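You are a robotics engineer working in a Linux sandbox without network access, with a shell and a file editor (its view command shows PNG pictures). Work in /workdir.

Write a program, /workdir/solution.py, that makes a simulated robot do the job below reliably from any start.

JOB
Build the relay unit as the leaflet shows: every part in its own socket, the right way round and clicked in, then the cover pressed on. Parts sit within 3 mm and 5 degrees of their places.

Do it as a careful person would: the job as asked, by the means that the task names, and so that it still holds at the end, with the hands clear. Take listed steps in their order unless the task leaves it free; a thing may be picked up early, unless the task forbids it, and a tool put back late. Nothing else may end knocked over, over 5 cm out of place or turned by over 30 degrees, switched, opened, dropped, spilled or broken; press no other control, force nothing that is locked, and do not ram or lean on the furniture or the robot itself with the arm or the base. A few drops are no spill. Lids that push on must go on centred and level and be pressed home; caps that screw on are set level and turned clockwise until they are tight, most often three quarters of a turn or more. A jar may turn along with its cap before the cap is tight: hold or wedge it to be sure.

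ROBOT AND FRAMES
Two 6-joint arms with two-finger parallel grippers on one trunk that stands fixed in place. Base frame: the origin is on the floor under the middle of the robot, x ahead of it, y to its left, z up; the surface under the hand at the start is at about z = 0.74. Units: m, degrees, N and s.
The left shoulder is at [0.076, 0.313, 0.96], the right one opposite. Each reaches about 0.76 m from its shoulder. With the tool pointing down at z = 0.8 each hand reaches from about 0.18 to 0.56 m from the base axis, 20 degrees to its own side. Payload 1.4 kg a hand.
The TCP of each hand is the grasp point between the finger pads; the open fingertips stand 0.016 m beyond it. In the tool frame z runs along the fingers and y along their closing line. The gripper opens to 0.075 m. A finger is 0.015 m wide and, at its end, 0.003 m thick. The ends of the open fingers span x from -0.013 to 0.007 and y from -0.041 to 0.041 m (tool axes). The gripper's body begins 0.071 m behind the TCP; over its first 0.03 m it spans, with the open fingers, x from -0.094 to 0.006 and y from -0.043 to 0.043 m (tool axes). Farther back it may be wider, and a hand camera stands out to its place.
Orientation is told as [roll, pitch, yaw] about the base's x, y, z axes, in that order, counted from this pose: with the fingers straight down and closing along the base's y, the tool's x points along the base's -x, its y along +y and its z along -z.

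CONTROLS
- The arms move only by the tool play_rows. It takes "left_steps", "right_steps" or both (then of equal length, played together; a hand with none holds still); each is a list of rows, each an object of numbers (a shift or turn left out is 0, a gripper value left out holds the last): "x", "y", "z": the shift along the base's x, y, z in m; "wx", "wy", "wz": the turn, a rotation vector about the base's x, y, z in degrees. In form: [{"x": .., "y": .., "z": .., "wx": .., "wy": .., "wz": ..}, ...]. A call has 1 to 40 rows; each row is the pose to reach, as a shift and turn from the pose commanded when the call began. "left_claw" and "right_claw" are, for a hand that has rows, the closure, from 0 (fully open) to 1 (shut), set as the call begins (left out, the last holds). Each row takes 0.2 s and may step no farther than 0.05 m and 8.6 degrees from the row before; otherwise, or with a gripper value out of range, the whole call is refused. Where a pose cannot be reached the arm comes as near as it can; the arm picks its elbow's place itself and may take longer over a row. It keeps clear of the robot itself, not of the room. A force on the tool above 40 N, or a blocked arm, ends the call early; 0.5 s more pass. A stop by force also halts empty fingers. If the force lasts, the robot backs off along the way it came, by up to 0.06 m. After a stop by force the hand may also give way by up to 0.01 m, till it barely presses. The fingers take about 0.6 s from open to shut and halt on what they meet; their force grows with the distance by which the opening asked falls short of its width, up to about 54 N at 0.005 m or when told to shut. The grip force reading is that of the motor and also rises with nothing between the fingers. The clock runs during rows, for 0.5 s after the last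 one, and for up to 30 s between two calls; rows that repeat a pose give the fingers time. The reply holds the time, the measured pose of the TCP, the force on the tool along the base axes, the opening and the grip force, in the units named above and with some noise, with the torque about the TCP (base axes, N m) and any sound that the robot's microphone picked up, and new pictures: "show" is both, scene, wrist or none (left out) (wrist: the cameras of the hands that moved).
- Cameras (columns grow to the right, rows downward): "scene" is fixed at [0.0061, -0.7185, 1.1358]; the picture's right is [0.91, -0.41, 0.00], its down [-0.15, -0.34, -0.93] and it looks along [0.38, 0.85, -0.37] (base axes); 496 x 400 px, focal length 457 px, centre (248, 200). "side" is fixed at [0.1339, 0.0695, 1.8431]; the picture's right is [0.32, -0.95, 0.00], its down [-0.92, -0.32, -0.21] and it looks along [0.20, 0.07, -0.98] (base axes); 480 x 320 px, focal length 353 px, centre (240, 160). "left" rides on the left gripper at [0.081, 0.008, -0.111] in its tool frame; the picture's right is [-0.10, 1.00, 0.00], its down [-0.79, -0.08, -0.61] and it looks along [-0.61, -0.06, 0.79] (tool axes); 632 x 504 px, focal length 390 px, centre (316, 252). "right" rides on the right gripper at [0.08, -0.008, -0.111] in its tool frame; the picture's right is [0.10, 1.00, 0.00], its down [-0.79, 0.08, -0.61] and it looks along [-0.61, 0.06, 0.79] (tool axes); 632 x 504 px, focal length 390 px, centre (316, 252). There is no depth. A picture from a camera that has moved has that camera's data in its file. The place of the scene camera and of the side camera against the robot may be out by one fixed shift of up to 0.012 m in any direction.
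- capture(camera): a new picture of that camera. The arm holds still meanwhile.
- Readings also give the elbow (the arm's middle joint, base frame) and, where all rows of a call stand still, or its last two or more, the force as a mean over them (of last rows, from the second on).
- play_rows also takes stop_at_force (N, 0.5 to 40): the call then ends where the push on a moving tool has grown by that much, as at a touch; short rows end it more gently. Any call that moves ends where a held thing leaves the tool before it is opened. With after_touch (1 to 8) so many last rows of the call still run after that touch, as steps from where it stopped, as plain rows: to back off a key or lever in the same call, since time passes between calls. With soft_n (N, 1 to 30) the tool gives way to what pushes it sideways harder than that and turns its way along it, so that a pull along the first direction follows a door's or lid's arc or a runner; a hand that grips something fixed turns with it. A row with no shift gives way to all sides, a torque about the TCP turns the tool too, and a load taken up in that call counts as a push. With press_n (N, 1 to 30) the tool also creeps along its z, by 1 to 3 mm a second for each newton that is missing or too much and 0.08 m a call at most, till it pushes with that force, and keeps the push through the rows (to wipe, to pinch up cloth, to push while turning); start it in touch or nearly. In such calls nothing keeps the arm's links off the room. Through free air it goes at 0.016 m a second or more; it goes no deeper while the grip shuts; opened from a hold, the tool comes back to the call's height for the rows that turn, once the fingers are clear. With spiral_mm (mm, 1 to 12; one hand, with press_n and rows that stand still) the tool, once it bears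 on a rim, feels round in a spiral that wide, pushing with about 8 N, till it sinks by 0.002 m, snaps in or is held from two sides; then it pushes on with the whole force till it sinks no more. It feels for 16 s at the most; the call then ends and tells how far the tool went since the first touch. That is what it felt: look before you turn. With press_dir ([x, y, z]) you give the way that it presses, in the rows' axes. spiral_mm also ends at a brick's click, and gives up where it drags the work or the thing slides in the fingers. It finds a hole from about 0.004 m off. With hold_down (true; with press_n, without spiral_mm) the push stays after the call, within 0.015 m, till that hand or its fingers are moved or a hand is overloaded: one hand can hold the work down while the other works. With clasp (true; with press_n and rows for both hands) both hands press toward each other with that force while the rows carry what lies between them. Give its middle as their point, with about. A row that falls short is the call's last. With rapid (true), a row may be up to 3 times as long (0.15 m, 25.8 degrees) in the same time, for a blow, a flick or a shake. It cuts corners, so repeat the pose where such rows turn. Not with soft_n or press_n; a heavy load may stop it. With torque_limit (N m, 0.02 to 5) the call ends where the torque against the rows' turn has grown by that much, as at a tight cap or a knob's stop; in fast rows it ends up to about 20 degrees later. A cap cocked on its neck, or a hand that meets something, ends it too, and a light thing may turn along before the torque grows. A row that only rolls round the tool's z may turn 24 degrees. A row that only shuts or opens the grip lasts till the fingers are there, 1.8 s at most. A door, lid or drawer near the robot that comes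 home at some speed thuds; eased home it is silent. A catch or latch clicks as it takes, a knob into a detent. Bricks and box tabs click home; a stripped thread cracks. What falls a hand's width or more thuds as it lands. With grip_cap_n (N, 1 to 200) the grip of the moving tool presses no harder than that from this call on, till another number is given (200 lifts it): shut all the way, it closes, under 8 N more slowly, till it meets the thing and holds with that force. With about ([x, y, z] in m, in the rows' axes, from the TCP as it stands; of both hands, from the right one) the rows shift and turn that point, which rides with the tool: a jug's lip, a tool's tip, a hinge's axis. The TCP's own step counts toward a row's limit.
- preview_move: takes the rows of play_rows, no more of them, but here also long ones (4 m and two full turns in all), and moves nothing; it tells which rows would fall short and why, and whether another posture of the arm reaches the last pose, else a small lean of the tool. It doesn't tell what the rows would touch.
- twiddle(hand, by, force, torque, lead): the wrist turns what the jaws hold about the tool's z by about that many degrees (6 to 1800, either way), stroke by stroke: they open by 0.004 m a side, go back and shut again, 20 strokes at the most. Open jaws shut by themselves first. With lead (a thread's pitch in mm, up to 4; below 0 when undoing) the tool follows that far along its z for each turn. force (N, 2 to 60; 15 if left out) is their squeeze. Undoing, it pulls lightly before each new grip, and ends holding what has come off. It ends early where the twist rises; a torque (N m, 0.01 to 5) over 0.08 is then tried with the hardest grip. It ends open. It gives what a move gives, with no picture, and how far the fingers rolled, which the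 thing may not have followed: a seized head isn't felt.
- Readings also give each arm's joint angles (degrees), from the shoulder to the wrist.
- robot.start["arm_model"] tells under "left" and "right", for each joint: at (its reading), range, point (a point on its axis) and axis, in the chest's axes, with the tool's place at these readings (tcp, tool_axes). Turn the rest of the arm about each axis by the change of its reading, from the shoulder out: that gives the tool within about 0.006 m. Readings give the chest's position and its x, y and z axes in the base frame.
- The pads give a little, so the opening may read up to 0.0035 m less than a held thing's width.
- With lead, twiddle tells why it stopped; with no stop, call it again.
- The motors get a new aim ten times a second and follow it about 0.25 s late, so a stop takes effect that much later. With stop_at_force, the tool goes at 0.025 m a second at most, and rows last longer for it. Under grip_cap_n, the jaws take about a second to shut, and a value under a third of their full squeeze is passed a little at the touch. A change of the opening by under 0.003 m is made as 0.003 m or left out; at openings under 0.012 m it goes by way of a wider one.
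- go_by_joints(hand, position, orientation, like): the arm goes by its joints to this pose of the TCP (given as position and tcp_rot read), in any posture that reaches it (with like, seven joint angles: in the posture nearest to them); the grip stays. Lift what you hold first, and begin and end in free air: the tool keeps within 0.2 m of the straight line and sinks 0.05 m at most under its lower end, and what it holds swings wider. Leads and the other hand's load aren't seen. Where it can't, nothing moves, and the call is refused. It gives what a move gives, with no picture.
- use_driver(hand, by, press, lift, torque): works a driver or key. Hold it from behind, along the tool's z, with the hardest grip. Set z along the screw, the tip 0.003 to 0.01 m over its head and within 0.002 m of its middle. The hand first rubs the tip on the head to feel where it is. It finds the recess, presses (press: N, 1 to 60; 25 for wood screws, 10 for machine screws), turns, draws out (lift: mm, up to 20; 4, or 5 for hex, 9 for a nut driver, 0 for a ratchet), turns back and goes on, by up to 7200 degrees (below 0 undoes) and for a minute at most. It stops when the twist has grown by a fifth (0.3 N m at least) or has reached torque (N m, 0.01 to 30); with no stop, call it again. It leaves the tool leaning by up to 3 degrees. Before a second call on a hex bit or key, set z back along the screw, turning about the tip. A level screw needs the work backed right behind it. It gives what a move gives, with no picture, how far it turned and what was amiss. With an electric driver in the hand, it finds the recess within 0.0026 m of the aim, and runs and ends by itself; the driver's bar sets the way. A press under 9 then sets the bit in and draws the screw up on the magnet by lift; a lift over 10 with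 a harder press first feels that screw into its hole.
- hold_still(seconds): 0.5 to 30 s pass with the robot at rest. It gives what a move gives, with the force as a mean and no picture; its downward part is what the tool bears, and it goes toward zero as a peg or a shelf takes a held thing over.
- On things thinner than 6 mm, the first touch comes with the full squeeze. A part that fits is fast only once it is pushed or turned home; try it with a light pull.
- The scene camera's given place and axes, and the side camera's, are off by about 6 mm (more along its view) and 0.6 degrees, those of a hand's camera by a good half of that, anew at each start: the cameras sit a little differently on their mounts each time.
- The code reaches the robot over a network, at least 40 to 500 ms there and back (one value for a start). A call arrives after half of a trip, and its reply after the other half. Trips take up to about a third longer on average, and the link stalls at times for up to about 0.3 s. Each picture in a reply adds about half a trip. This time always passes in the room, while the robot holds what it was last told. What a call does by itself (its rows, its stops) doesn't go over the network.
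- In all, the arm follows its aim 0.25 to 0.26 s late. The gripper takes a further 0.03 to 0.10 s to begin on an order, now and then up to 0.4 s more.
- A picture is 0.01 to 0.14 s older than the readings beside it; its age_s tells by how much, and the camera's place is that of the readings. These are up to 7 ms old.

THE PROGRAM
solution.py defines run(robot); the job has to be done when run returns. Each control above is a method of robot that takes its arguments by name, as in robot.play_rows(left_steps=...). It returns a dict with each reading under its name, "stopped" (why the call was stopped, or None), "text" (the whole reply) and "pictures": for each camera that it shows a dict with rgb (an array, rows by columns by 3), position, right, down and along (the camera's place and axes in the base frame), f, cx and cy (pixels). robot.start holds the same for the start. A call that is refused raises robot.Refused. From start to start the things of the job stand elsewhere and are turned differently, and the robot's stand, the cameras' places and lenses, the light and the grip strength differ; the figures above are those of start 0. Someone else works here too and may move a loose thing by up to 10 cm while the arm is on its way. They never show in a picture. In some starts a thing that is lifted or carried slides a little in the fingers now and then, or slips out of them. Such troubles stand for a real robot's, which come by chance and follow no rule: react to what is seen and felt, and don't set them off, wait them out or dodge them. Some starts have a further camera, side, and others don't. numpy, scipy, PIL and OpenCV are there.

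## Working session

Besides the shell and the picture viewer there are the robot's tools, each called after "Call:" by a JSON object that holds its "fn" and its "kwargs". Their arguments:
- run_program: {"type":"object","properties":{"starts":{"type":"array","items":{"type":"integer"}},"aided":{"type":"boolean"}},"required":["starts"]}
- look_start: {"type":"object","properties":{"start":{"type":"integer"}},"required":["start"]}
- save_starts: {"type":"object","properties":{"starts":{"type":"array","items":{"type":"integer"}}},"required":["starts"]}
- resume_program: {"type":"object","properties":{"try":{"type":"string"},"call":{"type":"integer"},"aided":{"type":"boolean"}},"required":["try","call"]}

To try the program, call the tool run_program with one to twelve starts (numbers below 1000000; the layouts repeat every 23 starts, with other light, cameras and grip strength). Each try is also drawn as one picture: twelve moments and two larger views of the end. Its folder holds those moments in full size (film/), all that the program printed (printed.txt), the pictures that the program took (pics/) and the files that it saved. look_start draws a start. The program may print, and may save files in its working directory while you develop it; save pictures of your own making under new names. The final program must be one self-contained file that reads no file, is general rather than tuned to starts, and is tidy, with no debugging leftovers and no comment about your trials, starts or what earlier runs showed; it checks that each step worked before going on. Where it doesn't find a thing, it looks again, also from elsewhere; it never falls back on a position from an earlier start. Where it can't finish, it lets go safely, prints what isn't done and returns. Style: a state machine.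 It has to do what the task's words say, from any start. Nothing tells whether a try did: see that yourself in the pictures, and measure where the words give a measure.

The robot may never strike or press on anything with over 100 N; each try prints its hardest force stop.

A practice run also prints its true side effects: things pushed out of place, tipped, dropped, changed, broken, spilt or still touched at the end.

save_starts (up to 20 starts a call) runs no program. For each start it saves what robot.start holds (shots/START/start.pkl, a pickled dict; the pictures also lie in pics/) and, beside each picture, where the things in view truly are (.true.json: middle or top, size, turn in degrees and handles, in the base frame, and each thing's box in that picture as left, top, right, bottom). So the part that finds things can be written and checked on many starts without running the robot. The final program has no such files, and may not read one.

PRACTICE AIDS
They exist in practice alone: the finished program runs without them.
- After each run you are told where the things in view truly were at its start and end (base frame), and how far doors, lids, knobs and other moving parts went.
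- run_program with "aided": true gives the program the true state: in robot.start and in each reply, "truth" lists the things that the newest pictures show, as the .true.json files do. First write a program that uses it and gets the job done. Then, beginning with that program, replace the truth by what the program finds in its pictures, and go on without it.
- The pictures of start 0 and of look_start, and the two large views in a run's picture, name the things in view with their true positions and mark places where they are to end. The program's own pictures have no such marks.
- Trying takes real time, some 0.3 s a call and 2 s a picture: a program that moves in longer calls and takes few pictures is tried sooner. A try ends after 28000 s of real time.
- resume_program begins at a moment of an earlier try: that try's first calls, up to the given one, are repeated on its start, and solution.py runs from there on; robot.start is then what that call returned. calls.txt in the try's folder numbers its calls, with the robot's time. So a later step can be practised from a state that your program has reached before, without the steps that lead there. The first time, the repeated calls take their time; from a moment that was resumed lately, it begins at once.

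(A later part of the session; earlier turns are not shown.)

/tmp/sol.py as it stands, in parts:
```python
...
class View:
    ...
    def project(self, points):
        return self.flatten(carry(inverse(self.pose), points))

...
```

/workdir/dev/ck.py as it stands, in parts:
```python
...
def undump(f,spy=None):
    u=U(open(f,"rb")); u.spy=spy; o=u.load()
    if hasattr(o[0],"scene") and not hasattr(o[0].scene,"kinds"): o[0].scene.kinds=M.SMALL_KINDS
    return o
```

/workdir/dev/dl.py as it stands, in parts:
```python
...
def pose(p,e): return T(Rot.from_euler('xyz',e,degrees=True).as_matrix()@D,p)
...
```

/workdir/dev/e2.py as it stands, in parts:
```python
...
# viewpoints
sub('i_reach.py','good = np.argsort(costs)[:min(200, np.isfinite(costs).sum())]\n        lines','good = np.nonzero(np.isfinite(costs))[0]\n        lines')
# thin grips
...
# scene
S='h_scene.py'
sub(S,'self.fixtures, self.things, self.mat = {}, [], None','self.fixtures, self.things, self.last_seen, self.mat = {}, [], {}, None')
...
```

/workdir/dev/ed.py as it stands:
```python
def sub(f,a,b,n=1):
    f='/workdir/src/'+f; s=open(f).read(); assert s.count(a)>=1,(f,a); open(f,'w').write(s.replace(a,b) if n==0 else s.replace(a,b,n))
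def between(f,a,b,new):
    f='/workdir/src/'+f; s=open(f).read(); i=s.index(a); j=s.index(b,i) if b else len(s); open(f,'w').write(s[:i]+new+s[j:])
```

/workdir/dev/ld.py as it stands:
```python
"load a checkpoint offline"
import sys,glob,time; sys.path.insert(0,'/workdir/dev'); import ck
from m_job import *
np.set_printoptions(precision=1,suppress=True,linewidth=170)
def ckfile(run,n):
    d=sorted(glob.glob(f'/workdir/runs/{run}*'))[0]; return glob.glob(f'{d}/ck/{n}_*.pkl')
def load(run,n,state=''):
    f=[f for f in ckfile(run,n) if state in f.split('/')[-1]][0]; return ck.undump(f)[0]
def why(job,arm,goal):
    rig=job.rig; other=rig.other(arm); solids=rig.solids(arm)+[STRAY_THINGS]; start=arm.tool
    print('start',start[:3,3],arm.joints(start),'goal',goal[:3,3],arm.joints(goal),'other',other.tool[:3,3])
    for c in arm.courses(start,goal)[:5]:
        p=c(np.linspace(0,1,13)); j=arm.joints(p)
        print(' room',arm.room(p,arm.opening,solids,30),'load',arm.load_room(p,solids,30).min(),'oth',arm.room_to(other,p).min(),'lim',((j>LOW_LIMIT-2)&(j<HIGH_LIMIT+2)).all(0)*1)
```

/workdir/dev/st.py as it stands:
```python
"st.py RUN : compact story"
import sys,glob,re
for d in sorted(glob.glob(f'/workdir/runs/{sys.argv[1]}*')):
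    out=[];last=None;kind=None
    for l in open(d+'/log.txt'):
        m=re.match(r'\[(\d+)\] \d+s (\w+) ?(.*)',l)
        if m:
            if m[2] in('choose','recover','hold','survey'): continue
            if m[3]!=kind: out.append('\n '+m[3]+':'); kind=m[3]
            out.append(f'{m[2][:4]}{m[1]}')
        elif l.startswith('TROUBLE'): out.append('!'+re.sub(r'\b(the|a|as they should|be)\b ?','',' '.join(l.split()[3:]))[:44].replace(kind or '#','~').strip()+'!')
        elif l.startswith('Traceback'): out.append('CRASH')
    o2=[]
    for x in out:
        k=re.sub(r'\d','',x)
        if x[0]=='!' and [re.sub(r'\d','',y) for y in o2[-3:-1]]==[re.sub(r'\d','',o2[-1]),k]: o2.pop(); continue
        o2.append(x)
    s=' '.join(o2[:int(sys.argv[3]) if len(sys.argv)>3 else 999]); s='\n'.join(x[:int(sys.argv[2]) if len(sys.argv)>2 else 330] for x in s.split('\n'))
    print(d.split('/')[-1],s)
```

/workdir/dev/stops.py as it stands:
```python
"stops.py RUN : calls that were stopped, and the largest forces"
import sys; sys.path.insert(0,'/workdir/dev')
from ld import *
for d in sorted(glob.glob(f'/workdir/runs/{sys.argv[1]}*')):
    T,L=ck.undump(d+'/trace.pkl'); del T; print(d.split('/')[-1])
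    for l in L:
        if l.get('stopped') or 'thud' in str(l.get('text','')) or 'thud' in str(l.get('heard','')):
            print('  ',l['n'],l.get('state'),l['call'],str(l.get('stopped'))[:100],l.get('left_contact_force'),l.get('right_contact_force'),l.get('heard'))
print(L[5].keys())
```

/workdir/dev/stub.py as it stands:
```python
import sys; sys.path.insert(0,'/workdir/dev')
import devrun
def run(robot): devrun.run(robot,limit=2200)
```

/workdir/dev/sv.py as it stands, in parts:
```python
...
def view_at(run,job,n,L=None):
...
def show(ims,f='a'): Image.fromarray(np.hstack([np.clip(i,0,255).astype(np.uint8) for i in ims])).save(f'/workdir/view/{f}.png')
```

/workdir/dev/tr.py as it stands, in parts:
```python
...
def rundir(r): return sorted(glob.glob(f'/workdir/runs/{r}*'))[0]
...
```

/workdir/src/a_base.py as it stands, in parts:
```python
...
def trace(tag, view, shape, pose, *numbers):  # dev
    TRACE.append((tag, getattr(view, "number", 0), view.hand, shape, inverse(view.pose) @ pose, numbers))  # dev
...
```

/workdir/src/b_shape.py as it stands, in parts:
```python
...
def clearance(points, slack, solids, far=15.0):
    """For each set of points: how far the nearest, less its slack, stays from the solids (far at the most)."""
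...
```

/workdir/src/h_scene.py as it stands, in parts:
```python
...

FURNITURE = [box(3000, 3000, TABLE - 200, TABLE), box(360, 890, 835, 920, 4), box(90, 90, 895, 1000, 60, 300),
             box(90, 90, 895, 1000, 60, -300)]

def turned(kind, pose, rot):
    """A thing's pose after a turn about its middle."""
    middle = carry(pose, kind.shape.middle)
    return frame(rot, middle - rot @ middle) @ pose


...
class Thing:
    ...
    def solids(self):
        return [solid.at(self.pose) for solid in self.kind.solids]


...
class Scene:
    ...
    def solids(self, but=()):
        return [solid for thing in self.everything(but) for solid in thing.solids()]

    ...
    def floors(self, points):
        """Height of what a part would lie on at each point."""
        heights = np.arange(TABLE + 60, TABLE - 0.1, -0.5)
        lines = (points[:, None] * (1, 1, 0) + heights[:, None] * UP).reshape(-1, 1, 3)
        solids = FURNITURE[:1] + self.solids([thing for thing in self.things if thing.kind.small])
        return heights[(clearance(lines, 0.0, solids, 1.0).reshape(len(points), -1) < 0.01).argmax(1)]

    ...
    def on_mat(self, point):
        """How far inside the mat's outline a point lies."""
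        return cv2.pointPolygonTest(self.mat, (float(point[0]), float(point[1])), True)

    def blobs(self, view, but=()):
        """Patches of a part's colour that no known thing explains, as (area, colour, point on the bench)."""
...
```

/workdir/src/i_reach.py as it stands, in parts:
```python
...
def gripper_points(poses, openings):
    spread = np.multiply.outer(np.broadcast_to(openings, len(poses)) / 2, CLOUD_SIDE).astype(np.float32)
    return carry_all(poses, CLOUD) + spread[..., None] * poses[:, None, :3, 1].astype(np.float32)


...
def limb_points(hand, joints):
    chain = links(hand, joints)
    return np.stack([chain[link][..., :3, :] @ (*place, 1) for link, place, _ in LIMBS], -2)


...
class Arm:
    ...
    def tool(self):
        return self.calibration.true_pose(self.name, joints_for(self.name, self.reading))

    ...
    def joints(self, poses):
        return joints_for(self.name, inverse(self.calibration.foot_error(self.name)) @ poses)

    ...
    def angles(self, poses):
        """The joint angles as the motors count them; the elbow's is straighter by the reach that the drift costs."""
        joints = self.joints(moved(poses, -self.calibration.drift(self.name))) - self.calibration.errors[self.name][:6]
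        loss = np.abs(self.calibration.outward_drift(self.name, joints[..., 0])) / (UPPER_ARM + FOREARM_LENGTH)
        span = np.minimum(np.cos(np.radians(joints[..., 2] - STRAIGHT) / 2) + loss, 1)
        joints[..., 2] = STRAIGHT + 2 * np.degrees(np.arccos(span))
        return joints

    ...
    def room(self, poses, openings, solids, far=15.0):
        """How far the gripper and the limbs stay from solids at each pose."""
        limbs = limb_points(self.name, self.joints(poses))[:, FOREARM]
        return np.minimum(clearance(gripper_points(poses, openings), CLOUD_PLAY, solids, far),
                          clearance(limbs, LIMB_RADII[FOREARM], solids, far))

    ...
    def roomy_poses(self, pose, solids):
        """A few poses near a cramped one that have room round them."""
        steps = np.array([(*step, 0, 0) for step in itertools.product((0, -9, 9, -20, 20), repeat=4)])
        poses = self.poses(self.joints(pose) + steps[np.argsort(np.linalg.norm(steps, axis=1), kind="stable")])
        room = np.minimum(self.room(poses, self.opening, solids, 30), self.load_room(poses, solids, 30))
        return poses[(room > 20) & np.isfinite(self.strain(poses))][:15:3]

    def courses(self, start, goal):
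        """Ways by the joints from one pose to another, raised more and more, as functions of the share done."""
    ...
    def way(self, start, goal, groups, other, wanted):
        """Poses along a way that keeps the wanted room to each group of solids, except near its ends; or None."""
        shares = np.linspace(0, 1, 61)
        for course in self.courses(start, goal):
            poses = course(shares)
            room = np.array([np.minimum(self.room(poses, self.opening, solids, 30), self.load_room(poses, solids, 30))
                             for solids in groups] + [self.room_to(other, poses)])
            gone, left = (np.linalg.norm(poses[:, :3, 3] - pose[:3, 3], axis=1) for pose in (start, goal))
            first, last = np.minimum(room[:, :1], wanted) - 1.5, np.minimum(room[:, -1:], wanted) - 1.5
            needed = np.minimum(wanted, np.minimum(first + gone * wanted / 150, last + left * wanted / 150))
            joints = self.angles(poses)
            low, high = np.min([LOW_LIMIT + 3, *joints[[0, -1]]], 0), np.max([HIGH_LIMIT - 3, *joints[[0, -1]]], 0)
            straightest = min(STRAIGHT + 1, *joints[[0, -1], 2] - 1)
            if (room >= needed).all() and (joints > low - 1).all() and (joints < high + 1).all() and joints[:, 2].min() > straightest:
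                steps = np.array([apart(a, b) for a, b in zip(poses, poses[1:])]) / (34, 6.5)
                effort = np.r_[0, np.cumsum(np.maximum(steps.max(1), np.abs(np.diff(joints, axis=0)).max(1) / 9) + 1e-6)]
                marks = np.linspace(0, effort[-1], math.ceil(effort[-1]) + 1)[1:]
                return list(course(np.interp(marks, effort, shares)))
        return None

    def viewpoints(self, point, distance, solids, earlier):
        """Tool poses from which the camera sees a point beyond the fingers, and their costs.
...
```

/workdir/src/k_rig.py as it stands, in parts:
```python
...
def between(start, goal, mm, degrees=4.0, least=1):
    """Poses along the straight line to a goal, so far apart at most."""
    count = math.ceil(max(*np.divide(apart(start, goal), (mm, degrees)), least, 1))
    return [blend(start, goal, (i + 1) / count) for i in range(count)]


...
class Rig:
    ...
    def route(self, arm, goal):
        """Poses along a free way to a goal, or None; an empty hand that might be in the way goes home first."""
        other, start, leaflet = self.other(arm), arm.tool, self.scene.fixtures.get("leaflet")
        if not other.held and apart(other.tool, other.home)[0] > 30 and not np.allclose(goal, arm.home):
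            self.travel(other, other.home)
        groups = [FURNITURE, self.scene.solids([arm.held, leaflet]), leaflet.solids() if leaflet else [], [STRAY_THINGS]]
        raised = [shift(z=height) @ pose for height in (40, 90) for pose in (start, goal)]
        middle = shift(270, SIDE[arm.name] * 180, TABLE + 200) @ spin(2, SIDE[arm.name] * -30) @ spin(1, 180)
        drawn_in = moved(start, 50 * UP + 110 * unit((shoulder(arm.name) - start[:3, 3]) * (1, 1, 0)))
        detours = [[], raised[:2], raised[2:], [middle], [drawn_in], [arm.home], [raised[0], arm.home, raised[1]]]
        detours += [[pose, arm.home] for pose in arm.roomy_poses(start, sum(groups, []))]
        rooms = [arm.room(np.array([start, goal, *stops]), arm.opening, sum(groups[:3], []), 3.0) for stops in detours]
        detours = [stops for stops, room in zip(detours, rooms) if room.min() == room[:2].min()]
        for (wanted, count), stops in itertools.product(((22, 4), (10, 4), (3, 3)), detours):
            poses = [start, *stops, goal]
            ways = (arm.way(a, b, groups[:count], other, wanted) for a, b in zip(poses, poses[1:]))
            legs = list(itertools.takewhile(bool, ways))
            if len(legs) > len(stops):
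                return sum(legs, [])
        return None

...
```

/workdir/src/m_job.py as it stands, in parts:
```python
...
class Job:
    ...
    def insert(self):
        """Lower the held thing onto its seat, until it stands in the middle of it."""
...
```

```bash
cd /workdir; cat > /tmp/a.py <<'E'
import sys; sys.path.insert(0,'/workdir/dev')
from ld import *
for n in (1132,1133):
    job=load('043_start9',n,'inspect'); arm=job.arms['left']; rig=job.rig; sc=job.scene
    leaflet=sc.fixtures['leaflet']
    groups = [FURNITURE, sc.solids([arm.held, leaflet]), leaflet.solids() if leaflet else [], [STRAY_THINGS]]
    near=arm.roomy_poses(arm.tool,sum(groups,[])); print(n,len(near),arm.angles(arm.tool))
    for g in near:
        print(' stop',arm.angles(g),g[:3,3],bool(arm.way(arm.tool,g,groups[:3],job.arms['right'],3)),bool(arm.way(g,arm.home,groups[:3],job.arms['right'],3)))
        p=arm.courses(arm.tool,g)[0](np.linspace(0,1,13))
        print('   ',[arm.room(p,arm.opening,s,30).round() for s in groups[:2]])
    lp=limb_points('left',arm.joints(arm.tool[None]))[0]
    print([ (i,round(float(clearance(lp[None,i:i+1],LIMB_RADII[i],FURNITURE,60.)[0]))) for i in range(3,8)],clearance(gripper_points(arm.tool[None],arm.opening),CLOUD_PLAY,FURNITURE[1:],60.))
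E
python /tmp/a.py; grep -n "def distance" -A12 src/b_shape.py
```

```text
1132 5 [-41.1  11.8 149.6 -19.8  26.7 -31.7]
 stop [-41.1  11.7 140.5 -28.8  26.7 -31.6] [407.2  74.1 866.1] False True
    [array([-2, -4,  0,  4,  7,  5,  5, 11, 16, 22, 28, 30, 30]), array([25, 30, 30, 30, 30, 30, 30, 30, 30, 30, 30, 30, 30])]
 stop [-41.1   2.6 140.5 -28.6  26.7 -31.6] [414.3  67.  928.3] False True
    [array([-2, -4,  1,  1,  0,  6, 12, 19, 25, 30, 30, 30, 30]), array([25, 30, 30, 30, 30, 30, 30, 30, 30, 30, 30, 30, 30])]
 stop [-32.    2.6 140.5 -19.6  26.6 -31.5] [426.8 137.8 900.2] False True
    [array([-2, -4,  2,  1,  0,  7, 14, 21, 29, 30, 30, 30, 30]), array([25, 30, 30, 30, 30, 30, 30, 30, 30, 30, 30, 30, 30])]
 stop [-41.1  11.7 129.5 -19.8  26.7 -31.6] [436.2  48.2 907.1] False True
    [array([-2, -3,  5,  2,  5, 14, 22, 30, 30, 30, 30, 30, 30]), array([25, 30, 30, 30, 30, 30, 30, 30, 30, 30, 30, 30, 30])]
 stop [-41.1  11.7 129.5 -10.7  26.7 -31.6] [416.3  65.9 881.6] False True
    [array([-2, -4,  1,  2, -1,  4, 11, 17, 23, 29, 30, 30, 30]), array([25, 30, 30, 30, 30, 30, 30, 30, 30, 30, 30, 30, 30])]
[(3, 60), (4, 60), (5, 50), (6, 37), (7, 25)] [-2.8]
1133 5 [-49.1 -33.2 160.8  17.3  31.5 -39. ]
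 stop [-49.  -32.9 140.7   7.8  31.5 -38.8] [ 319.6  102.5 1026.7] False True
    [array([-38, -44, -44, -43, -45, -37, -28, -19, -10,   0,  10,  20,  30]), array([30, 30, 30, 30, 30, 30, 30, 30, 30, 30, 30, 30, 30])]
 stop [-49.1 -41.8 140.6  26.   31.6 -38.9] [ 282.9  144.5 1013.5] False True
    [array([-38, -45, -41, -45, -41, -32, -23, -14,  -5,   4,  14,  24,  30]), array([30, 30, 30, 30, 30, 30, 30, 30, 30, 30, 30, 30, 30])]
 stop [-58.2 -41.8 140.6  17.   31.7 -38.9] [ 268.    91.6 1041. ] False True
    [array([-38, -45, -41, -44, -40, -31, -21, -11,   0,  10,  22,  30,  30]), array([30, 30, 30, 30, 30, 30, 30, 30, 30, 30, 30, 30, 30])]
 stop [-58.2 -41.8 140.6   7.9  31.8 -38.8] [ 277.6   75.6 1072.2] False True
    [array([-38, -45, -41, -45, -39, -28, -17,  -5,   7,  20,  30,  30,  30]), array([30, 30, 30, 30, 30, 30, 30, 30, 30, 30, 30, 30, 30])]
 stop [-39.9 -42.1 151.7  -2.9  31.4 -38.7] [ 335.3  155.7 1024.8] False True
    [array([-38, -42, -45, -45, -44, -37, -28, -21, -13,  -5,   3,  12,  22]), array([30, 30, 30, 30, 30, 30, 30, 30, 30, 30, 30, 30, 30])]
[(3, 60), (4, 60), (5, 60), (6, 29), (7, 25)] [-38.6]
110:    def distance(self, points):
111-        """A lower bound of the distance of points from the body; inside it is below 0."""
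112-        return (self.normals @ points.T - self.offsets[:, None]).max(0)
113-
114-    def skin(self, spacing):
115-        """Points on its surface."""
116-        counts = [math.ceil(max(np.linalg.norm(self.corners[a] - self.corners[b]) for a, b in pairs) / spacing) + 1
117-                  for pairs in (((0, 1), (4, 5)), ((0, 3), (4, 7)), ((0, 4), (2, 6)))]
118-        grid = np.array(list(itertools.product(*(np.linspace(0, 1, count) for count in counts))))
119-        u, v, w = grid[((grid == 0) | (grid == 1)).any(1)].T
120-        ring = np.c_[(1 - u) * (1 - v), u * (1 - v), u * v, (1 - u) * v]
121-        return np.c_[ring * (1 - w)[:, None], ring * w[:, None]] @ self.corners
122-
```

```bash
cd /workdir; grep -n "FURNITURE\[" src/*.py; cat > /tmp/e.py <<'E'
from ed import *
between('h_scene.py','FURNITURE = [','def turned(','''BENCH = [box(3000, 3000, TABLE - 200, TABLE)]
TRUNK = [box(360, 890, 835, 920, 4), box(90, 90, 895, 1000, 60, 300), box(90, 90, 895, 1000, 60, -300)]
FURNITURE = BENCH + TRUNK


''')
sub('h_scene.py','FURNITURE[:1] +','BENCH +')
sub('k_rig.py','groups = [FURNITURE, self.scene','groups = [TRUNK, BENCH, self.scene')
sub('k_rig.py','sum(groups[:3], []), 3.0)','sum(groups[:-1], []), 3.0)')
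sub('k_rig.py','((22, 4), (10, 4), (3, 3))','((22, 5), (10, 5), (3, 4))')
sub('i_reach.py','''        """Poses along a way that keeps the wanted room to each group of solids, except near its ends; or None."""
        shares = np.linspace(0, 1, 61)
''','''        """Poses along a way that keeps the wanted room to each group of solids, except near its ends; or None.

        The first group is the trunk, which counts less strictly since the arm keeps clear of it by itself.
        """
        shares, slack = np.linspace(0, 1, 61), np.array([[9.0]] + [[1.5]] * len(groups))
''')
sub('i_reach.py','wanted) - 1.5, np.minimum(room[:, -1:], wanted) - 1.5','wanted) - slack, np.minimum(room[:, -1:], wanted) - slack')
E
cd dev; PYTHONPATH=. python /tmp/e.py; cd ..; cat > /tmp/a.py <<'E'
import sys; sys.path.insert(0,'/workdir/dev')
from ld import *
for n in (1132,1133):
    job=load('043_start9',n,'inspect'); arm=job.arms['left']; rig=job.rig
    poses,costs=arm.viewpoints(job.thing.middle,170,FURNITURE+job.scene.solids(),())
    for g in (arm.home,poses[costs.argmin()]):
        t0=time.time(); r=rig.route(arm,g)
        print(n,r and len(r),r and arm.room(np.array(r),arm.opening,FURNITURE,30).round(),'%.1f'%(time.time()-t0))
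E
python /tmp/a.py; cp dev/stub.py solution.py
```

```text
src/h_scene.py:108:        solids = FURNITURE[:1] + self.solids([thing for thing in self.things if thing.kind.small])
1132 19 [ 4  5 22 30 30 30 30 30 30 30 30 30 30 30 30 30 30 30 30] 0.3
1132 29 [ 4  5 22 30 30 30 30 30 30 30 30 30 30 30 30 30 30 30 30 30 30 30 30 30 30 30 30 30 30] 0.3
1133 11 [-43  -9  17  13  27  30  30  30  30  30  30] 0.1
1133 15 [-45 -13  20   0 -33 -20  -9   0   6   9   9  26  30  30  30] 0.2
```

Call:
{"fn": "run_program", "kwargs": {"starts": [223,224,225,226,227,228,229,209], "aided": true}}

```text
start 223: the program ran to its end; ended at 1489 s after 902 calls; force stops 0; side effects: none; picture: runs/044_start223/film.png
truly, at the start (base frame, m): relay board middle [0.339, 0.363, 0.769], turned 2.0 degrees; orange relay middle [0.561, 0.374, 0.754], turned 90.0 degrees; red fuse middle [0.756, -0.333, 0.742], turned 178.0 degrees; terminal block middle [0.449, -0.415, 0.747], turned -71.0 degrees; blue relay middle [0.553, 0.25, 0.754], turned 131.0 degrees; yellow fuse middle [0.452, -0.344, 0.748], turned -95.0 degrees; terminal block middle [0.513, -0.381, 0.748], turned 157.0 degrees; blue relay middle [0.481, 0.217, 0.754], turned -172.0 degrees; blue fuse middle [0.474, -0.237, 0.75], turned 16.0 degrees; terminal block middle [0.371, -0.053, 0.747], turned 110.0 degrees; orange relay middle [0.504, 0.288, 0.763], turned -83.0 degrees; green fuse middle [0.365, 0.047, 0.742], turned 118.0 degrees; terminal block middle [0.618, -0.421, 0.747], turned 55.0 degrees; radio module middle [0.65, 0.033, 0.748], turned 114.0 degrees; heat sink middle [0.654, 0.189, 0.75], turned -98.0 degrees; clear cover middle [0.344, -0.22, 0.763], turned 84.0 degrees
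truly, at the end (base frame, m): relay board middle [0.483, 0.0, 0.775], turned -90.0 degrees; orange relay middle [0.483, -0.072, 0.78], turned -89.0 degrees; red fuse middle [0.522, 0.072, 0.775], turned -90.0 degrees; terminal block middle [0.441, 0.072, 0.775], turned -90.0 degrees; blue relay middle [0.483, -0.041, 0.78], turned -89.0 degrees; yellow fuse middle [0.522, 0.041, 0.775], turned -91.0 degrees; terminal block middle [0.441, -0.041, 0.775], turned -90.0 degrees; blue relay middle [0.483, 0.041, 0.78], turned -90.0 degrees; blue fuse middle [0.522, -0.041, 0.775], turned 90.0 degrees; terminal block middle [0.441, 0.041, 0.775], turned -90.0 degrees; orange relay middle [0.483, 0.072, 0.781], turned -91.0 degrees; green fuse middle [0.522, -0.072, 0.775], turned 90.0 degrees; terminal block middle [0.441, -0.072, 0.775], turned -90.0 degrees; radio module middle [0.522, 0.0, 0.773], turned -90.0 degrees; heat sink middle [0.442, 0.0, 0.775], turned -91.0 degrees; clear cover middle [0.483, 0.0, 0.787], turned 90.0 degrees
calls 902 troubles 2 left 0 1000s

start 224: the program ran to its end; ended at 1684 s after 928 calls; force stops 0; side effects: none; picture: runs/044_start224/film.png
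truly, at the start (base frame, m): relay board middle [0.358, 0.269, 0.769], turned 50.0 degrees; orange relay middle [0.548, 0.473, 0.746], turned -150.0 degrees; red fuse middle [0.367, 0.0, 0.742], turned -146.0 degrees; terminal block middle [0.641, -0.042, 0.747], turned -28.0 degrees; blue relay middle [0.55, 0.274, 0.754], turned 163.0 degrees; yellow fuse middle [0.334, -0.09, 0.742], turned -96.0 degrees; terminal block middle [0.615, 0.034, 0.747], turned 12.0 degrees; blue relay middle [0.655, 0.233, 0.746], turned -91.0 degrees; blue fuse middle [0.605, -0.173, 0.75], turned -142.0 degrees; terminal block middle [0.639, -0.099, 0.747], turned -175.0 degrees; orange relay middle [0.52, 0.339, 0.763], turned -90.0 degrees; green fuse middle [0.355, -0.047, 0.742], turned -178.0 degrees; terminal block middle [0.427, -0.095, 0.747], turned -134.0 degrees; radio module middle [0.588, 0.215, 0.756], turned -150.0 degrees; heat sink middle [0.339, 0.069, 0.75], turned 19.0 degrees; clear cover middle [0.375, -0.23, 0.763], turned 88.0 degrees
truly, at the end (base frame, m): relay board middle [0.483, 0.05, 0.775], turned -90.0 degrees; orange relay middle [0.483, -0.022, 0.78], turned -90.0 degrees; red fuse middle [0.522, 0.122, 0.775], turned -90.0 degrees; terminal block middle [0.441, -0.022, 0.775], turned -90.0 degrees; blue relay middle [0.483, 0.091, 0.781], turned -90.0 degrees; yellow fuse middle [0.522, 0.091, 0.775], turned -90.0 degrees; terminal block middle [0.441, 0.009, 0.775], turned -90.0 degrees; blue relay middle [0.483, 0.009, 0.78], turned -90.0 degrees; blue fuse middle [0.522, 0.009, 0.775], turned 90.0 degrees; terminal block middle [0.441, 0.091, 0.775], turned -89.0 degrees; orange relay middle [0.483, 0.122, 0.78], turned -90.0 degrees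; green fuse middle [0.522, -0.022, 0.775], turned 90.0 degrees; terminal block middle [0.441, 0.122, 0.775], turned -90.0 degrees; radio module middle [0.522, 0.05, 0.773], turned -90.0 degrees; heat sink middle [0.442, 0.05, 0.775], turned 90.0 degrees; clear cover middle [0.483, 0.05, 0.787], turned 90.0 degrees
calls 928 troubles 1 left 0 1051s

start 225: the program ran to its end; ended at 2007 s after 1094 calls; force stops 0; side effects: none; picture: runs/044_start225/film.png
truly, at the start (base frame, m): relay board middle [0.341, 0.274, 0.769], turned 91.0 degrees; orange relay middle [0.608, 0.343, 0.751], turned 72.0 degrees; red fuse middle [0.383, -0.243, 0.742], turned -25.0 degrees; terminal block middle [0.452, -0.49, 0.747], turned 84.0 degrees; blue relay middle [0.524, 0.202, 0.754], turned 14.0 degrees; yellow fuse middle [0.533, -0.413, 0.75], turned -30.0 degrees; terminal block middle [0.451, -0.278, 0.755], turned 77.0 degrees; blue relay middle [0.542, 0.141, 0.754], turned -37.0 degrees; blue fuse middle [0.638, -0.342, 0.742], turned -21.0 degrees; terminal block middle [0.316, -0.022, 0.747], turned 113.0 degrees; orange relay middle [0.571, 0.244, 0.754], turned 55.0 degrees; green fuse middle [0.514, -0.505, 0.742], turned 61.0 degrees; terminal block middle [0.593, -0.293, 0.747], turned -162.0 degrees; radio module middle [0.367, 0.102, 0.748], turned -1.0 degrees; heat sink middle [0.314, -0.072, 0.75], turned -52.0 degrees; clear cover middle [0.32, -0.413, 0.763], turned 73.0 degrees
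truly, at the end (base frame, m): relay board middle [0.433, -0.05, 0.775], turned -90.0 degrees; orange relay middle [0.433, -0.122, 0.78], turned -91.0 degrees; red fuse middle [0.472, 0.022, 0.775], turned 90.0 degrees; terminal block middle [0.391, -0.009, 0.775], turned -90.0 degrees; blue relay middle [0.433, -0.009, 0.78], turned -90.0 degrees; yellow fuse middle [0.472, -0.009, 0.775], turned 90.0 degrees; terminal block middle [0.391, -0.122, 0.775], turned -91.0 degrees; blue relay middle [0.433, -0.091, 0.78], turned -90.0 degrees; blue fuse middle [0.472, -0.091, 0.775], turned 90.0 degrees; terminal block middle [0.391, 0.022, 0.775], turned -90.0 degrees; orange relay middle [0.433, 0.022, 0.78], turned -90.0 degrees; green fuse middle [0.472, -0.122, 0.775], turned -91.0 degrees; terminal block middle [0.391, -0.091, 0.775], turned -91.0 degrees; radio module middle [0.472, -0.05, 0.773], turned -90.0 degrees; heat sink middle [0.392, -0.05, 0.775], turned -90.0 degrees; clear cover middle [0.433, -0.05, 0.787], turned 90.0 degrees
hand_over: the hands did not meet
hand_over: the fingers did not close on the terminal block as they should
calls 1094 troubles 6 left 0 1263s

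start 226: the program ran to its end; ended at 2049 s after 1138 calls; force stops 0; side effects: none; picture: runs/044_start226/film.png
truly, at the start (base frame, m): relay board middle [0.339, 0.299, 0.766], turned 179.0 degrees; orange relay middle [0.546, 0.456, 0.746], turned 23.0 degrees; red fuse middle [0.523, -0.245, 0.75], turned 52.0 degrees; terminal block middle [0.555, -0.361, 0.747], turned 106.0 degrees; blue relay middle [0.651, 0.276, 0.746], turned -56.0 degrees; yellow fuse middle [0.297, -0.01, 0.742], turned 74.0 degrees; terminal block middle [0.705, -0.319, 0.747], turned -122.0 degrees; blue relay middle [0.561, 0.221, 0.754], turned 79.0 degrees; blue fuse middle [0.669, 0.013, 0.742], turned 123.0 degrees; terminal block middle [0.695, -0.155, 0.747], turned 145.0 degrees; orange relay middle [0.73, 0.366, 0.746], turned 51.0 degrees; terminal block middle [0.523, -0.148, 0.755], turned -129.0 degrees; radio module middle [0.672, 0.38, 0.748], turned -106.0 degrees; heat sink middle [0.611, -0.031, 0.75], turned -75.0 degrees; clear cover middle [0.344, -0.255, 0.763], turned -95.0 degrees; relay unit housing middle [0.483, 0.05, 0.76], turned -90.0 degrees
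truly, at the end (base frame, m): relay board middle [0.482, 0.051, 0.775], turned -90.0 degrees; orange relay middle [0.482, 0.123, 0.781], turned -90.0 degrees; red fuse middle [0.521, 0.123, 0.775], turned 91.0 degrees; terminal block middle [0.44, 0.092, 0.775], turned -90.0 degrees; blue relay middle [0.482, 0.01, 0.78], turned -90.0 degrees; yellow fuse middle [0.521, 0.092, 0.775], turned 90.0 degrees; terminal block middle [0.44, -0.021, 0.775], turned -90.0 degrees; blue relay middle [0.482, 0.092, 0.78], turned -90.0 degrees; blue fuse middle [0.521, 0.01, 0.775], turned 90.0 degrees; terminal block middle [0.44, 0.01, 0.775], turned -91.0 degrees; orange relay middle [0.482, -0.021, 0.78], turned -90.0 degrees; green fuse middle [0.521, -0.021, 0.775], turned 89.0 degrees; terminal block middle [0.44, 0.123, 0.775], turned -91.0 degrees; radio module middle [0.521, 0.051, 0.773], turned -90.0 degrees; heat sink middle [0.441, 0.051, 0.775], turned -89.0 degrees; clear cover middle [0.483, 0.05, 0.787], turned -90.0 degrees
hand_over: the fingers did not close on the red fuse as they should
calls 1138 troubles 7 left 0 1305s

start 227: the program ran to its end; ended at 2061 s after 1097 calls; force stops 0; side effects: none; picture: runs/044_start227/film.png
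truly, at the start (base frame, m): relay board middle [0.253, 0.359, 0.769], turned -99.0 degrees; orange relay middle [0.52, 0.49, 0.754], turned 81.0 degrees; red fuse middle [0.587, 0.103, 0.742], turned 36.0 degrees; terminal block middle [0.59, 0.175, 0.747], turned -87.0 degrees; blue relay middle [0.512, 0.4, 0.754], turned 25.0 degrees; yellow fuse middle [0.686, -0.215, 0.742], turned -5.0 degrees; terminal block middle [0.599, 0.059, 0.747], turned 23.0 degrees; blue relay middle [0.564, 0.317, 0.754], turned -69.0 degrees; blue fuse middle [0.558, -0.14, 0.75], turned -95.0 degrees; terminal block middle [0.236, -0.167, 0.747], turned 102.0 degrees; orange relay middle [0.423, 0.461, 0.752], turned -172.0 degrees; green fuse middle [0.545, 0.105, 0.742], turned 50.0 degrees; terminal block middle [0.417, -0.236, 0.748], turned 119.0 degrees; radio module middle [0.563, 0.411, 0.756], turned -89.0 degrees; heat sink middle [0.581, 0.254, 0.75], turned 136.0 degrees; clear cover middle [0.329, -0.124, 0.763], turned -92.0 degrees
truly, at the end (base frame, m): relay board middle [0.433, 0.15, 0.775], turned -90.0 degrees; orange relay middle [0.433, 0.078, 0.781], turned -90.0 degrees; terminal block middle [0.39, 0.222, 0.775], turned -90.0 degrees; blue relay middle [0.432, 0.191, 0.78], turned -90.0 degrees; yellow fuse middle [0.471, 0.192, 0.775], turned 90.0 degrees; terminal block middle [0.391, 0.078, 0.775], turned -90.0 degrees; blue relay middle [0.433, 0.109, 0.781], turned -89.0 degrees; blue fuse middle [0.472, 0.11, 0.775], turned 90.0 degrees; terminal block middle [0.39, 0.191, 0.775], turned -91.0 degrees; orange relay middle [0.432, 0.222, 0.78], turned -90.0 degrees; terminal block middle [0.391, 0.109, 0.775], turned -90.0 degrees; radio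 module middle [0.472, 0.151, 0.773], turned -90.0 degrees; heat sink middle [0.392, 0.15, 0.775], turned 90.0 degrees; clear cover middle [0.433, 0.15, 0.787], turned -90.0 degrees; board rest middle [0.294, 0.392, 0.748], turned -91.0 degrees; relay holder middle [0.504, 0.406, 0.746], turned -83.0 degrees
calls 1097 troubles 1 left 0 1243s

start 228: the program ran to its end; ended at 1422 s after 778 calls; force stops 0; side effects: none; picture: runs/044_start228/film.png
truly, at the start (base frame, m): relay board middle [0.279, 0.212, 0.769], turned -83.0 degrees; orange relay middle [0.549, 0.31, 0.754], turned -21.0 degrees; red fuse middle [0.298, -0.053, 0.742], turned -149.0 degrees; terminal block middle [0.595, -0.056, 0.747], turned -53.0 degrees; blue relay middle [0.47, 0.191, 0.763], turned -90.0 degrees; yellow fuse middle [0.311, -0.132, 0.742], turned 133.0 degrees; terminal block middle [0.563, -0.106, 0.747], turned 106.0 degrees; blue relay middle [0.442, 0.113, 0.754], turned -110.0 degrees; blue fuse middle [0.434, -0.497, 0.742], turned -104.0 degrees; terminal block middle [0.303, -0.196, 0.747], turned 37.0 degrees; orange relay middle [0.662, 0.156, 0.746], turned 64.0 degrees; green fuse middle [0.421, -0.343, 0.75], turned -10.0 degrees; terminal block middle [0.575, -0.318, 0.748], turned -95.0 degrees; radio module middle [0.437, 0.399, 0.748], turned -66.0 degrees; heat sink middle [0.541, 0.38, 0.75], turned 10.0 degrees; clear cover middle [0.308, -0.336, 0.763], turned -89.0 degrees
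truly, at the end (base frame, m): relay board middle [0.433, -0.05, 0.775], turned -90.0 degrees; orange relay middle [0.433, 0.022, 0.78], turned -90.0 degrees; red fuse middle [0.472, 0.022, 0.775], turned 90.0 degrees; terminal block middle [0.391, -0.121, 0.775], turned -91.0 degrees; blue relay middle [0.433, -0.009, 0.78], turned -90.0 degrees; yellow fuse middle [0.472, -0.009, 0.775], turned 91.0 degrees; terminal block middle [0.391, -0.008, 0.775], turned -91.0 degrees; blue relay middle [0.433, -0.091, 0.78], turned -91.0 degrees; blue fuse middle [0.472, -0.091, 0.775], turned 90.0 degrees; terminal block middle [0.391, -0.09, 0.775], turned -90.0 degrees; orange relay middle [0.433, -0.122, 0.781], turned -90.0 degrees; green fuse middle [0.472, -0.122, 0.775], turned -90.0 degrees; terminal block middle [0.391, 0.023, 0.775], turned -91.0 degrees; radio module middle [0.472, -0.05, 0.773], turned -90.0 degrees; heat sink middle [0.392, -0.049, 0.775], turned -90.0 degrees; clear cover middle [0.433, -0.05, 0.787], turned -90.0 degrees
calls 778 troubles 0 left 0 870s

start 229: the program ran to its end; ended at 2393 s after 1236 calls; force stops 0; side effects: none; picture: runs/044_start229/film.png
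truly, at the start (base frame, m): relay board middle [0.354, 0.259, 0.769], turned -118.0 degrees; orange relay middle [0.717, 0.335, 0.746], turned 94.0 degrees; red fuse middle [0.684, -0.326, 0.742], turned -106.0 degrees; terminal block middle [0.542, -0.34, 0.755], turned -121.0 degrees; blue relay middle [0.577, 0.261, 0.754], turned 10.0 degrees; yellow fuse middle [0.609, 0.094, 0.742], turned -44.0 degrees; terminal block middle [0.453, -0.428, 0.747], turned 63.0 degrees; blue relay middle [0.622, 0.199, 0.752], turned 2.0 degrees; blue fuse middle [0.64, -0.106, 0.742], turned 5.0 degrees; terminal block middle [0.345, 0.001, 0.747], turned -138.0 degrees; orange relay middle [0.715, 0.272, 0.746], turned 94.0 degrees; green fuse middle [0.303, -0.119, 0.742], turned 53.0 degrees; terminal block middle [0.489, -0.299, 0.755], turned 56.0 degrees; radio module middle [0.63, 0.39, 0.748], turned 108.0 degrees; heat sink middle [0.62, 0.017, 0.75], turned 6.0 degrees; clear cover middle [0.355, -0.316, 0.763], turned -91.0 degrees
truly, at the end (base frame, m): relay board middle [0.482, 0.0, 0.775], turned -90.0 degrees; orange relay middle [0.482, -0.072, 0.78], turned -90.0 degrees; red fuse middle [0.521, 0.072, 0.775], turned 90.0 degrees; terminal block middle [0.44, -0.041, 0.775], turned -90.0 degrees; blue relay middle [0.482, 0.041, 0.78], turned -89.0 degrees; yellow fuse middle [0.521, 0.041, 0.775], turned -90.0 degrees; terminal block middle [0.44, 0.041, 0.775], turned -91.0 degrees; blue relay middle [0.482, -0.041, 0.78], turned -90.0 degrees; blue fuse middle [0.521, -0.041, 0.775], turned -90.0 degrees; terminal block middle [0.44, 0.072, 0.775], turned -90.0 degrees; orange relay middle [0.482, 0.072, 0.78], turned -90.0 degrees; green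 fuse middle [0.521, -0.072, 0.775], turned -90.0 degrees; terminal block middle [0.44, -0.072, 0.775], turned -89.0 degrees; radio module middle [0.521, 0.0, 0.773], turned -90.0 degrees; heat sink middle [0.441, 0.0, 0.775], turned 90.0 degrees; clear cover middle [0.483, 0.0, 0.787], turned 90.0 degrees
calls 1236 troubles 2 left 0 1437s

start 209: the program ran to its end; ended at 2263 s after 1175 calls; force stops 0; side effects: none; picture: runs/044_start209/film.png
truly, at the start (base frame, m): relay board middle [0.333, 0.42, 0.769], turned -90.0 degrees; orange relay middle [0.518, 0.523, 0.751], turned 92.0 degrees; red fuse middle [0.567, 0.082, 0.742], turned 32.0 degrees; terminal block middle [0.652, -0.08, 0.747], turned 103.0 degrees; blue relay middle [0.651, 0.423, 0.746], turned 74.0 degrees; yellow fuse middle [0.366, -0.273, 0.742], turned 170.0 degrees; terminal block middle [0.5, -0.023, 0.755], turned -83.0 degrees; blue relay middle [0.524, 0.305, 0.754], turned -138.0 degrees; blue fuse middle [0.687, -0.121, 0.742], turned 172.0 degrees; terminal block middle [0.541, -0.211, 0.755], turned -113.0 degrees; orange relay middle [0.437, 0.457, 0.754], turned 169.0 degrees; green fuse middle [0.329, 0.166, 0.742], turned 46.0 degrees; terminal block middle [0.6, 0.009, 0.747], turned -125.0 degrees; radio module middle [0.534, 0.425, 0.756], turned 0.0 degrees; heat sink middle [0.233, 0.288, 0.75], turned 165.0 degrees; clear cover middle [0.304, -0.095, 0.763], turned -67.0 degrees
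truly, at the end (base frame, m): relay board middle [0.433, 0.15, 0.775], turned -90.0 degrees; orange relay middle [0.433, 0.078, 0.78], turned -90.0 degrees; red fuse middle [0.471, 0.222, 0.775], turned -90.0 degrees; terminal block middle [0.391, 0.078, 0.775], turned -90.0 degrees; blue relay middle [0.433, 0.109, 0.78], turned -90.0 degrees; yellow fuse middle [0.471, 0.191, 0.775], turned 90.0 degrees; terminal block middle [0.39, 0.222, 0.775], turned -90.0 degrees; blue relay middle [0.432, 0.191, 0.78], turned -90.0 degrees; blue fuse middle [0.472, 0.109, 0.775], turned 90.0 degrees; terminal block middle [0.39, 0.191, 0.775], turned -91.0 degrees; orange relay middle [0.432, 0.222, 0.78], turned -90.0 degrees; green fuse middle [0.472, 0.078, 0.775], turned 90.0 degrees; terminal block middle [0.391, 0.109, 0.775], turned -90.0 degrees; radio module middle [0.534, 0.425, 0.756], turned 0.0 degrees; heat sink middle [0.233, 0.288, 0.75], turned 165.0 degrees; clear cover middle [0.304, -0.095, 0.763], turned -67.0 degrees
calls 1175 troubles 1 left 3 1370s
```

```bash
cd /workdir; grep -H "TROUBLE" runs/044*/log.txt | cut -c10-150; python dev/st.py 044_start209 500 | tail -3; python dev/stops.py 044 | cut -c1-200 | head -20; awk '/choose heat sink/{f=1} f' runs/044_start209/log.txt | grep -v "thing \|close in" | head -50 | cut -c1-170
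```

```text
start209/log.txt:TROUBLE 1030 search no heat sink is in sight
start223/log.txt:TROUBLE 829 push the radio module did not go in
start223/log.txt:TROUBLE 865 insert the right arm was stopped: stopped in row 4 (right hand): the held thing left the tool; the commanded pos
start224/log.txt:TROUBLE 852 push the heat sink did not go in
start225/log.txt:TROUBLE 143 hand_over the right arm was stopped: out of reach
start225/log.txt:TROUBLE 148 hand_over the right arm was stopped: out of reach
start225/log.txt:TROUBLE 209 hand_over the right arm was stopped: out of reach
start225/log.txt:TROUBLE 214 hand_over the right arm was stopped: out of reach
start225/log.txt:TROUBLE 219 hand_over the right arm was stopped: out of reach
start225/log.txt:    TROUBLE 425 meeting the hands did not meet
start225/log.txt:TROUBLE 493 drag there is no way to take the blue fuse
start225/log.txt:    TROUBLE 763 meeting the fingers did not close on the terminal block as they should
start226/log.txt:TROUBLE 49 insert the left arm was stopped: stopped in row 5 (left hand): the held thing left the tool; the commanded pose i
start226/log.txt:TROUBLE 244 pick the blue relay is not where it was
start226/log.txt:    TROUBLE 424 meeting the fingers did not close on the red fuse as they should
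start226/log.txt:TROUBLE 597 drag there is no way to take the blue fuse
start226/log.txt:TROUBLE 601 drag there is no way to take the blue fuse
start226/log.txt:TROUBLE 605 drag there is no way to take the blue fuse
start226/log.txt:TROUBLE 933 pick the fingers did not close on the terminal block as they should
start226/log.txt:TROUBLE 953 pick the fingers did not close on the terminal block as they should
start227/log.txt:TROUBLE 64 release the board does not lie in the nest
start229/log.txt:TROUBLE 949 push the heat sink in the hand could not be made out
start229/log.txt:TROUBLE 1160 push the radio module did not go in
 green fuse: insp640 pick645 hand655 inse671 push683 rele686 
 terminal block: insp689 pick691 hand702 inse727 push737 rele740 insp743 pick746 hand755 inse774 push790 rele792 insp795 pick797 drag797 insp808 pick811 hand820 inse836 push846 rele849 insp852 pick854 drag854 insp864 insp866 pick870 hand883 set_908 insp914 pick916 inse929 push943 rele946 
 heat sink: sear949 !no ~ is in sight! sear1030 insp1065 sear1067 insp1069 sear1071 insp1073 sear1075 insp1077 sear1079 insp1081 sear1083 insp1085 sear1087 insp1089 sear1091 insp1093 sear1095 insp1097 sear1099 insp1101 sear1103 insp1105 sear1107 insp1109 sear1111 insp1113 sear1115 insp1117 sear1119 insp1121 sear1123 insp1125 sear1127 insp1129 sear1131 insp1133 sear1135 insp1137 sear1139 insp1141 sear1143 insp1145 sear1147 insp1149 sear1151 insp1153 sear1155 insp1157 sear1159 insp1161 sear1163 in
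044_start209
044_start223
   810 None play_rows stopped in row 5 (left hand): the arm was blocked; the commanded pose is now the measured one [-5.4, 3.3, 1.6] [0.4, -0.4, 0.1] None
   828 None play_rows stopped in row 5 (left hand): the arm was blocked; the commanded pose is now the measured one [-5.8, 2.2, 1.9] [-0.3, 0.2, -0.5] None
   865 None play_rows stopped in row 4 (right hand): the held thing left the tool; the commanded pose is now the measured  [0.2, 0.3, 0.3] [1.2, 0.5, 0.4] None
044_start224
044_start225
044_start226
   49 None play_rows stopped in row 5 (left hand): the held thing left the tool; the commanded pose is now the measured o [0.8, -0.7, 0.0] [0.8, 0.3, 0.7] None
   1133 None play_rows stopped in row 5 (right hand): the arm was blocked; the commanded pose is now the measured one [-1.1, -0.6, 0.3] [-0.8, -0.4, 1.7] None
044_start227
044_start228
044_start229
   1077 None play_rows stopped in row 5 (right hand): the arm was blocked; the commanded pose is now the measured one [-0.2, -1.2, 0.3] [-3.4, -1.9, 3.0] None
   1129 None play_rows stopped in row 5 (left hand): the arm was blocked; the commanded pose is now the measured one [-10.9, 5.0, -0.1] [-0.5, 0.3, 0.3] None
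   1159 None play_rows stopped in row 5 (left hand): the arm was blocked; the commanded pose is now the measured one [-6.8, 2.1, 1.6] [-0.8, -0.6, -0.1] None
dict_keys(['stopped', 'text', 'taken', 'truth', 'n', 'call', 'kw', 'tag'])
[949] 1014s choose heat sink
[949] 1014s search heat sink
TROUBLE 1030 search no heat sink is in sight
[1030] 1114s recover heat sink
[1030] 1114s choose heat sink
[1030] 1114s search heat sink
[1065] 1179s choose heat sink
[1065] 1179s inspect heat sink
[1067] 1181s choose heat sink
[1067] 1181s search heat sink
[1069] 1187s choose heat sink
[1069] 1187s inspect heat sink
[1071] 1190s choose heat sink
[1071] 1190s search heat sink
[1073] 1197s choose heat sink
[1073] 1197s inspect heat sink
[1075] 1199s choose heat sink
[1075] 1199s search heat sink
[1077] 1203s choose heat sink
[1077] 1203s inspect heat sink
[1079] 1205s choose heat sink
[1079] 1205s search heat sink
[1081] 1210s choose heat sink
[1081] 1210s inspect heat sink
[1083] 1213s choose heat sink
[1083] 1213s search heat sink
[1085] 1218s choose heat sink
[1085] 1218s inspect heat sink
[1087] 1221s choose heat sink
[1087] 1221s search heat sink
[1089] 1225s choose heat sink
[1089] 1225s inspect heat sink
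[1091] 1228s choose heat sink
[1091] 1228s search heat sink
[1093] 1233s choose heat sink
[1093] 1233s inspect heat sink
[1095] 1235s choose heat sink
[1095] 1235s search heat sink
[1097] 1240s choose heat sink
[1097] 1240s inspect heat sink
[1099] 1243s choose heat sink
[1099] 1243s search heat sink
[1101] 1247s choose heat sink
[1101] 1247s inspect heat sink
[1103] 1250s choose heat sink
[1103] 1250s search heat sink
[1105] 1255s choose heat sink
[1105] 1255s inspect heat sink
[1107] 1257s choose heat sink
[1107] 1257s search heat sink
```

```bash
cd /workdir; cat src/f_bench.py | head -60; cat > /tmp/a.py <<'E'
import sys; sys.path.insert(0,'/workdir/dev')
from sv import *
run='044_start209'
job=load(run,1067,'search'); L=ck.undump(tr.rundir(run)+'/trace.pkl')[1]
sc=job.scene
P=np.array([233,288,750.])
print(sc.on_mat(P),sc.mat.reshape(-1,2).round().tolist(),sc.last_seen['fin'])
ims=[]
for n in (1065,1067,1069):
    v=view_at(run,job,n,L); px=v.project(P)
    print(v.number,v.hand,px,round(np.linalg.norm(v.pose[:3,3]-P)),[(round(a),c,p.round()) for a,c,p in sc.blobs(v)])
    ims.append(cv2.resize(v.smooth,None,fx=.75,fy=.75))
show(ims)
E
python /tmp/a.py; python - <<'E'
import json,glob
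import numpy as np
P=[]
for s in range(23):
    for f in glob.glob(f'/workdir/shots/{s}/pics/*.true.json'):
        t=json.load(open(f))
        for x in (t if isinstance(t,list) else t['things']):
            if any(k in x['name'] for k in ('fuse','block','e relay','sink','radio')) and 'holder' not in x['name']: P.append((round(x['centre'][0],3),round(x['centre'][1],3),x['name'],s))
P=sorted(set(P)); print(P[:10]); print(P[-3:]); P.sort(key=lambda p:p[1]); print(P[:3],P[-3:])
E
```

```text
from e_arm import *

# ----------------------------------------------------------------------------- finding the large things

MAT = np.array([160.0, 185.0, 205.0])


def mosaic(views, height=TABLE + 8, cell=3.0):
    """The bench as a camera far above it would see it, pieced together from views."""
    size = (round(1440 / cell), round(720 / cell))
    above = shift(500, 50, height + 10000) @ spin(2, -90) @ spin(0, 180)
    camera = {"rgb": np.zeros(size[::-1] + (3,), np.uint8), "f": 10000 / cell, "cx": size[0] / 2, "cy": size[1] / 2}
    points = View(camera, above).ground(np.stack(np.meshgrid(*map(np.arange, size)), -1), height)
    total, weights = np.tile(MAT * 1e-4, size[::-1] + (1,)), np.full(size[::-1], 1e-4)
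    for view in views:
        local = carry(inverse(view.pose), points)
        x, y = np.moveaxis(view.flatten(local), -1, 0)
        distance = np.linalg.norm(local, axis=2)
        weight = ((view.pose[2, 3] - height) / distance) ** 6 * (local[..., 2] > 50)
        weight *= cv2.remap(view.free(), x.astype(np.float32), y.astype(np.float32), cv2.INTER_NEAREST)
        colours = sample(view.smooth, x, y)
        bluish = (weight > 0.02) & (colours[..., 2] > 1.08 * colours[..., 0]) & (colours[..., 1] > 100)
        if bluish.sum() > 200:
            total += colours * (MAT / np.median(colours[bluish], 0) * weight[..., None])
            weights += weight
    camera["rgb"] = np.clip(total / weights[..., None], 0, 255).astype(np.uint8)
    plan = View(camera, above)
    plan.covered = weights > 0.002
    return plan


def greenness(rgb):
    return np.clip(rgb[..., 1] - np.maximum(rgb[..., 0], rgb[..., 2]), 0, 25)


def search_mosaic(plan, shape, near, radius, headings, tone=np.asarray):
    """The level pose, within radius of near, at which a shape looks most like the mosaic, and how much it does."""
    best = (-1.0, shift(*near))
    for angle in headings:
        pose = shift(near[0], near[1], near[2]) @ spin(2, angle)
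        sketch = Sketch(plan, shape, pose, 1, False)
        if sketch.window is None:
            continue
        template = tone(sketch.drawn[..., :3] + (1 - sketch.drawn[..., 3:] / 255) * MAT.astype(np.float32))
        left, top, right, bottom = sketch.window
        play = round(radius / 10000 * plan.focal)
        padded = cv2.copyMakeBorder(tone(plan.smooth), *[play] * 4, cv2.BORDER_REPLICATE)
        scores = cv2.matchTemplate(padded[top:bottom + 2 * play, left:right + 2 * play], template, cv2.TM_CCOEFF_NORMED)
        _, score, _, spot = cv2.minMaxLoc(scores)
        if score > best[0]:
            pose[:3, 3] = plan.ground(plan.project(pose[:3, 3]) + spot - play, near[2])
            best = (score, pose)
    return best[::-1]


def share_seen(view, shape, pose):
    """Share of a shape's corners that lie in the free part of a picture."""
    x, y = view.project(carry(pose, shape.points)).astype(int).T
    inside = (x >= 0) & (x < view.size[0]) & (y >= 0) & (y < view.size[1])
    return view.free()[y[inside], x[inside]].sum() / len(x)
31.5 [[858.0, 768.0], [318.0, 768.0], [264.0, 714.0], [208.0, 654.0], [202.0, 646.0], [202.0, -306.0], [204.0, -438.0], [214.0, -498.0], [250.0, -498.0], [858.0, -494.0]] [232.3 288.  749.9]
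1065 left [154.7  86.9] 237 [(1068, 'fin', array([232., 287., 750.])), (135, 'fin', array([269., 338., 750.]))]
1067 left [310.7 124.8] 170 [(874, 'fin', array([231., 290., 750.])), (487, 'fin', array([323., 318., 750.]))]
1069 left [309.  136.5] 222 [(163, 'fin', array([268., 382., 750.])), (960, 'fin', array([231., 287., 750.]))]
[(0.232, -0.153, 'terminal block', 12), (0.233, 0.288, 'heat sink', 2), (0.236, -0.167, 'terminal block', 20), (0.257, 0.076, 'terminal block', 0), (0.258, -0.068, 'red fuse', 0), (0.297, -0.01, 'yellow fuse', 19), (0.298, -0.068, 'heat sink', 11), (0.298, -0.053, 'red fuse', 21), (0.301, 0.077, 'yellow fuse', 14), (0.303, -0.196, 'terminal block', 21)]
[(0.766, -0.232, 'green fuse', 4), (0.772, -0.342, 'terminal block', 10), (0.795, -0.233, 'blue fuse', 7)]
[(0.514, -0.505, 'green fuse', 18), (0.434, -0.497, 'blue fuse', 21), (0.452, -0.49, 'terminal block', 18)] [(0.566, 0.563, 'heat sink', 0), (0.554, 0.573, 'heat sink', 15), (0.518, 0.605, 'orange relay', 12)]
```

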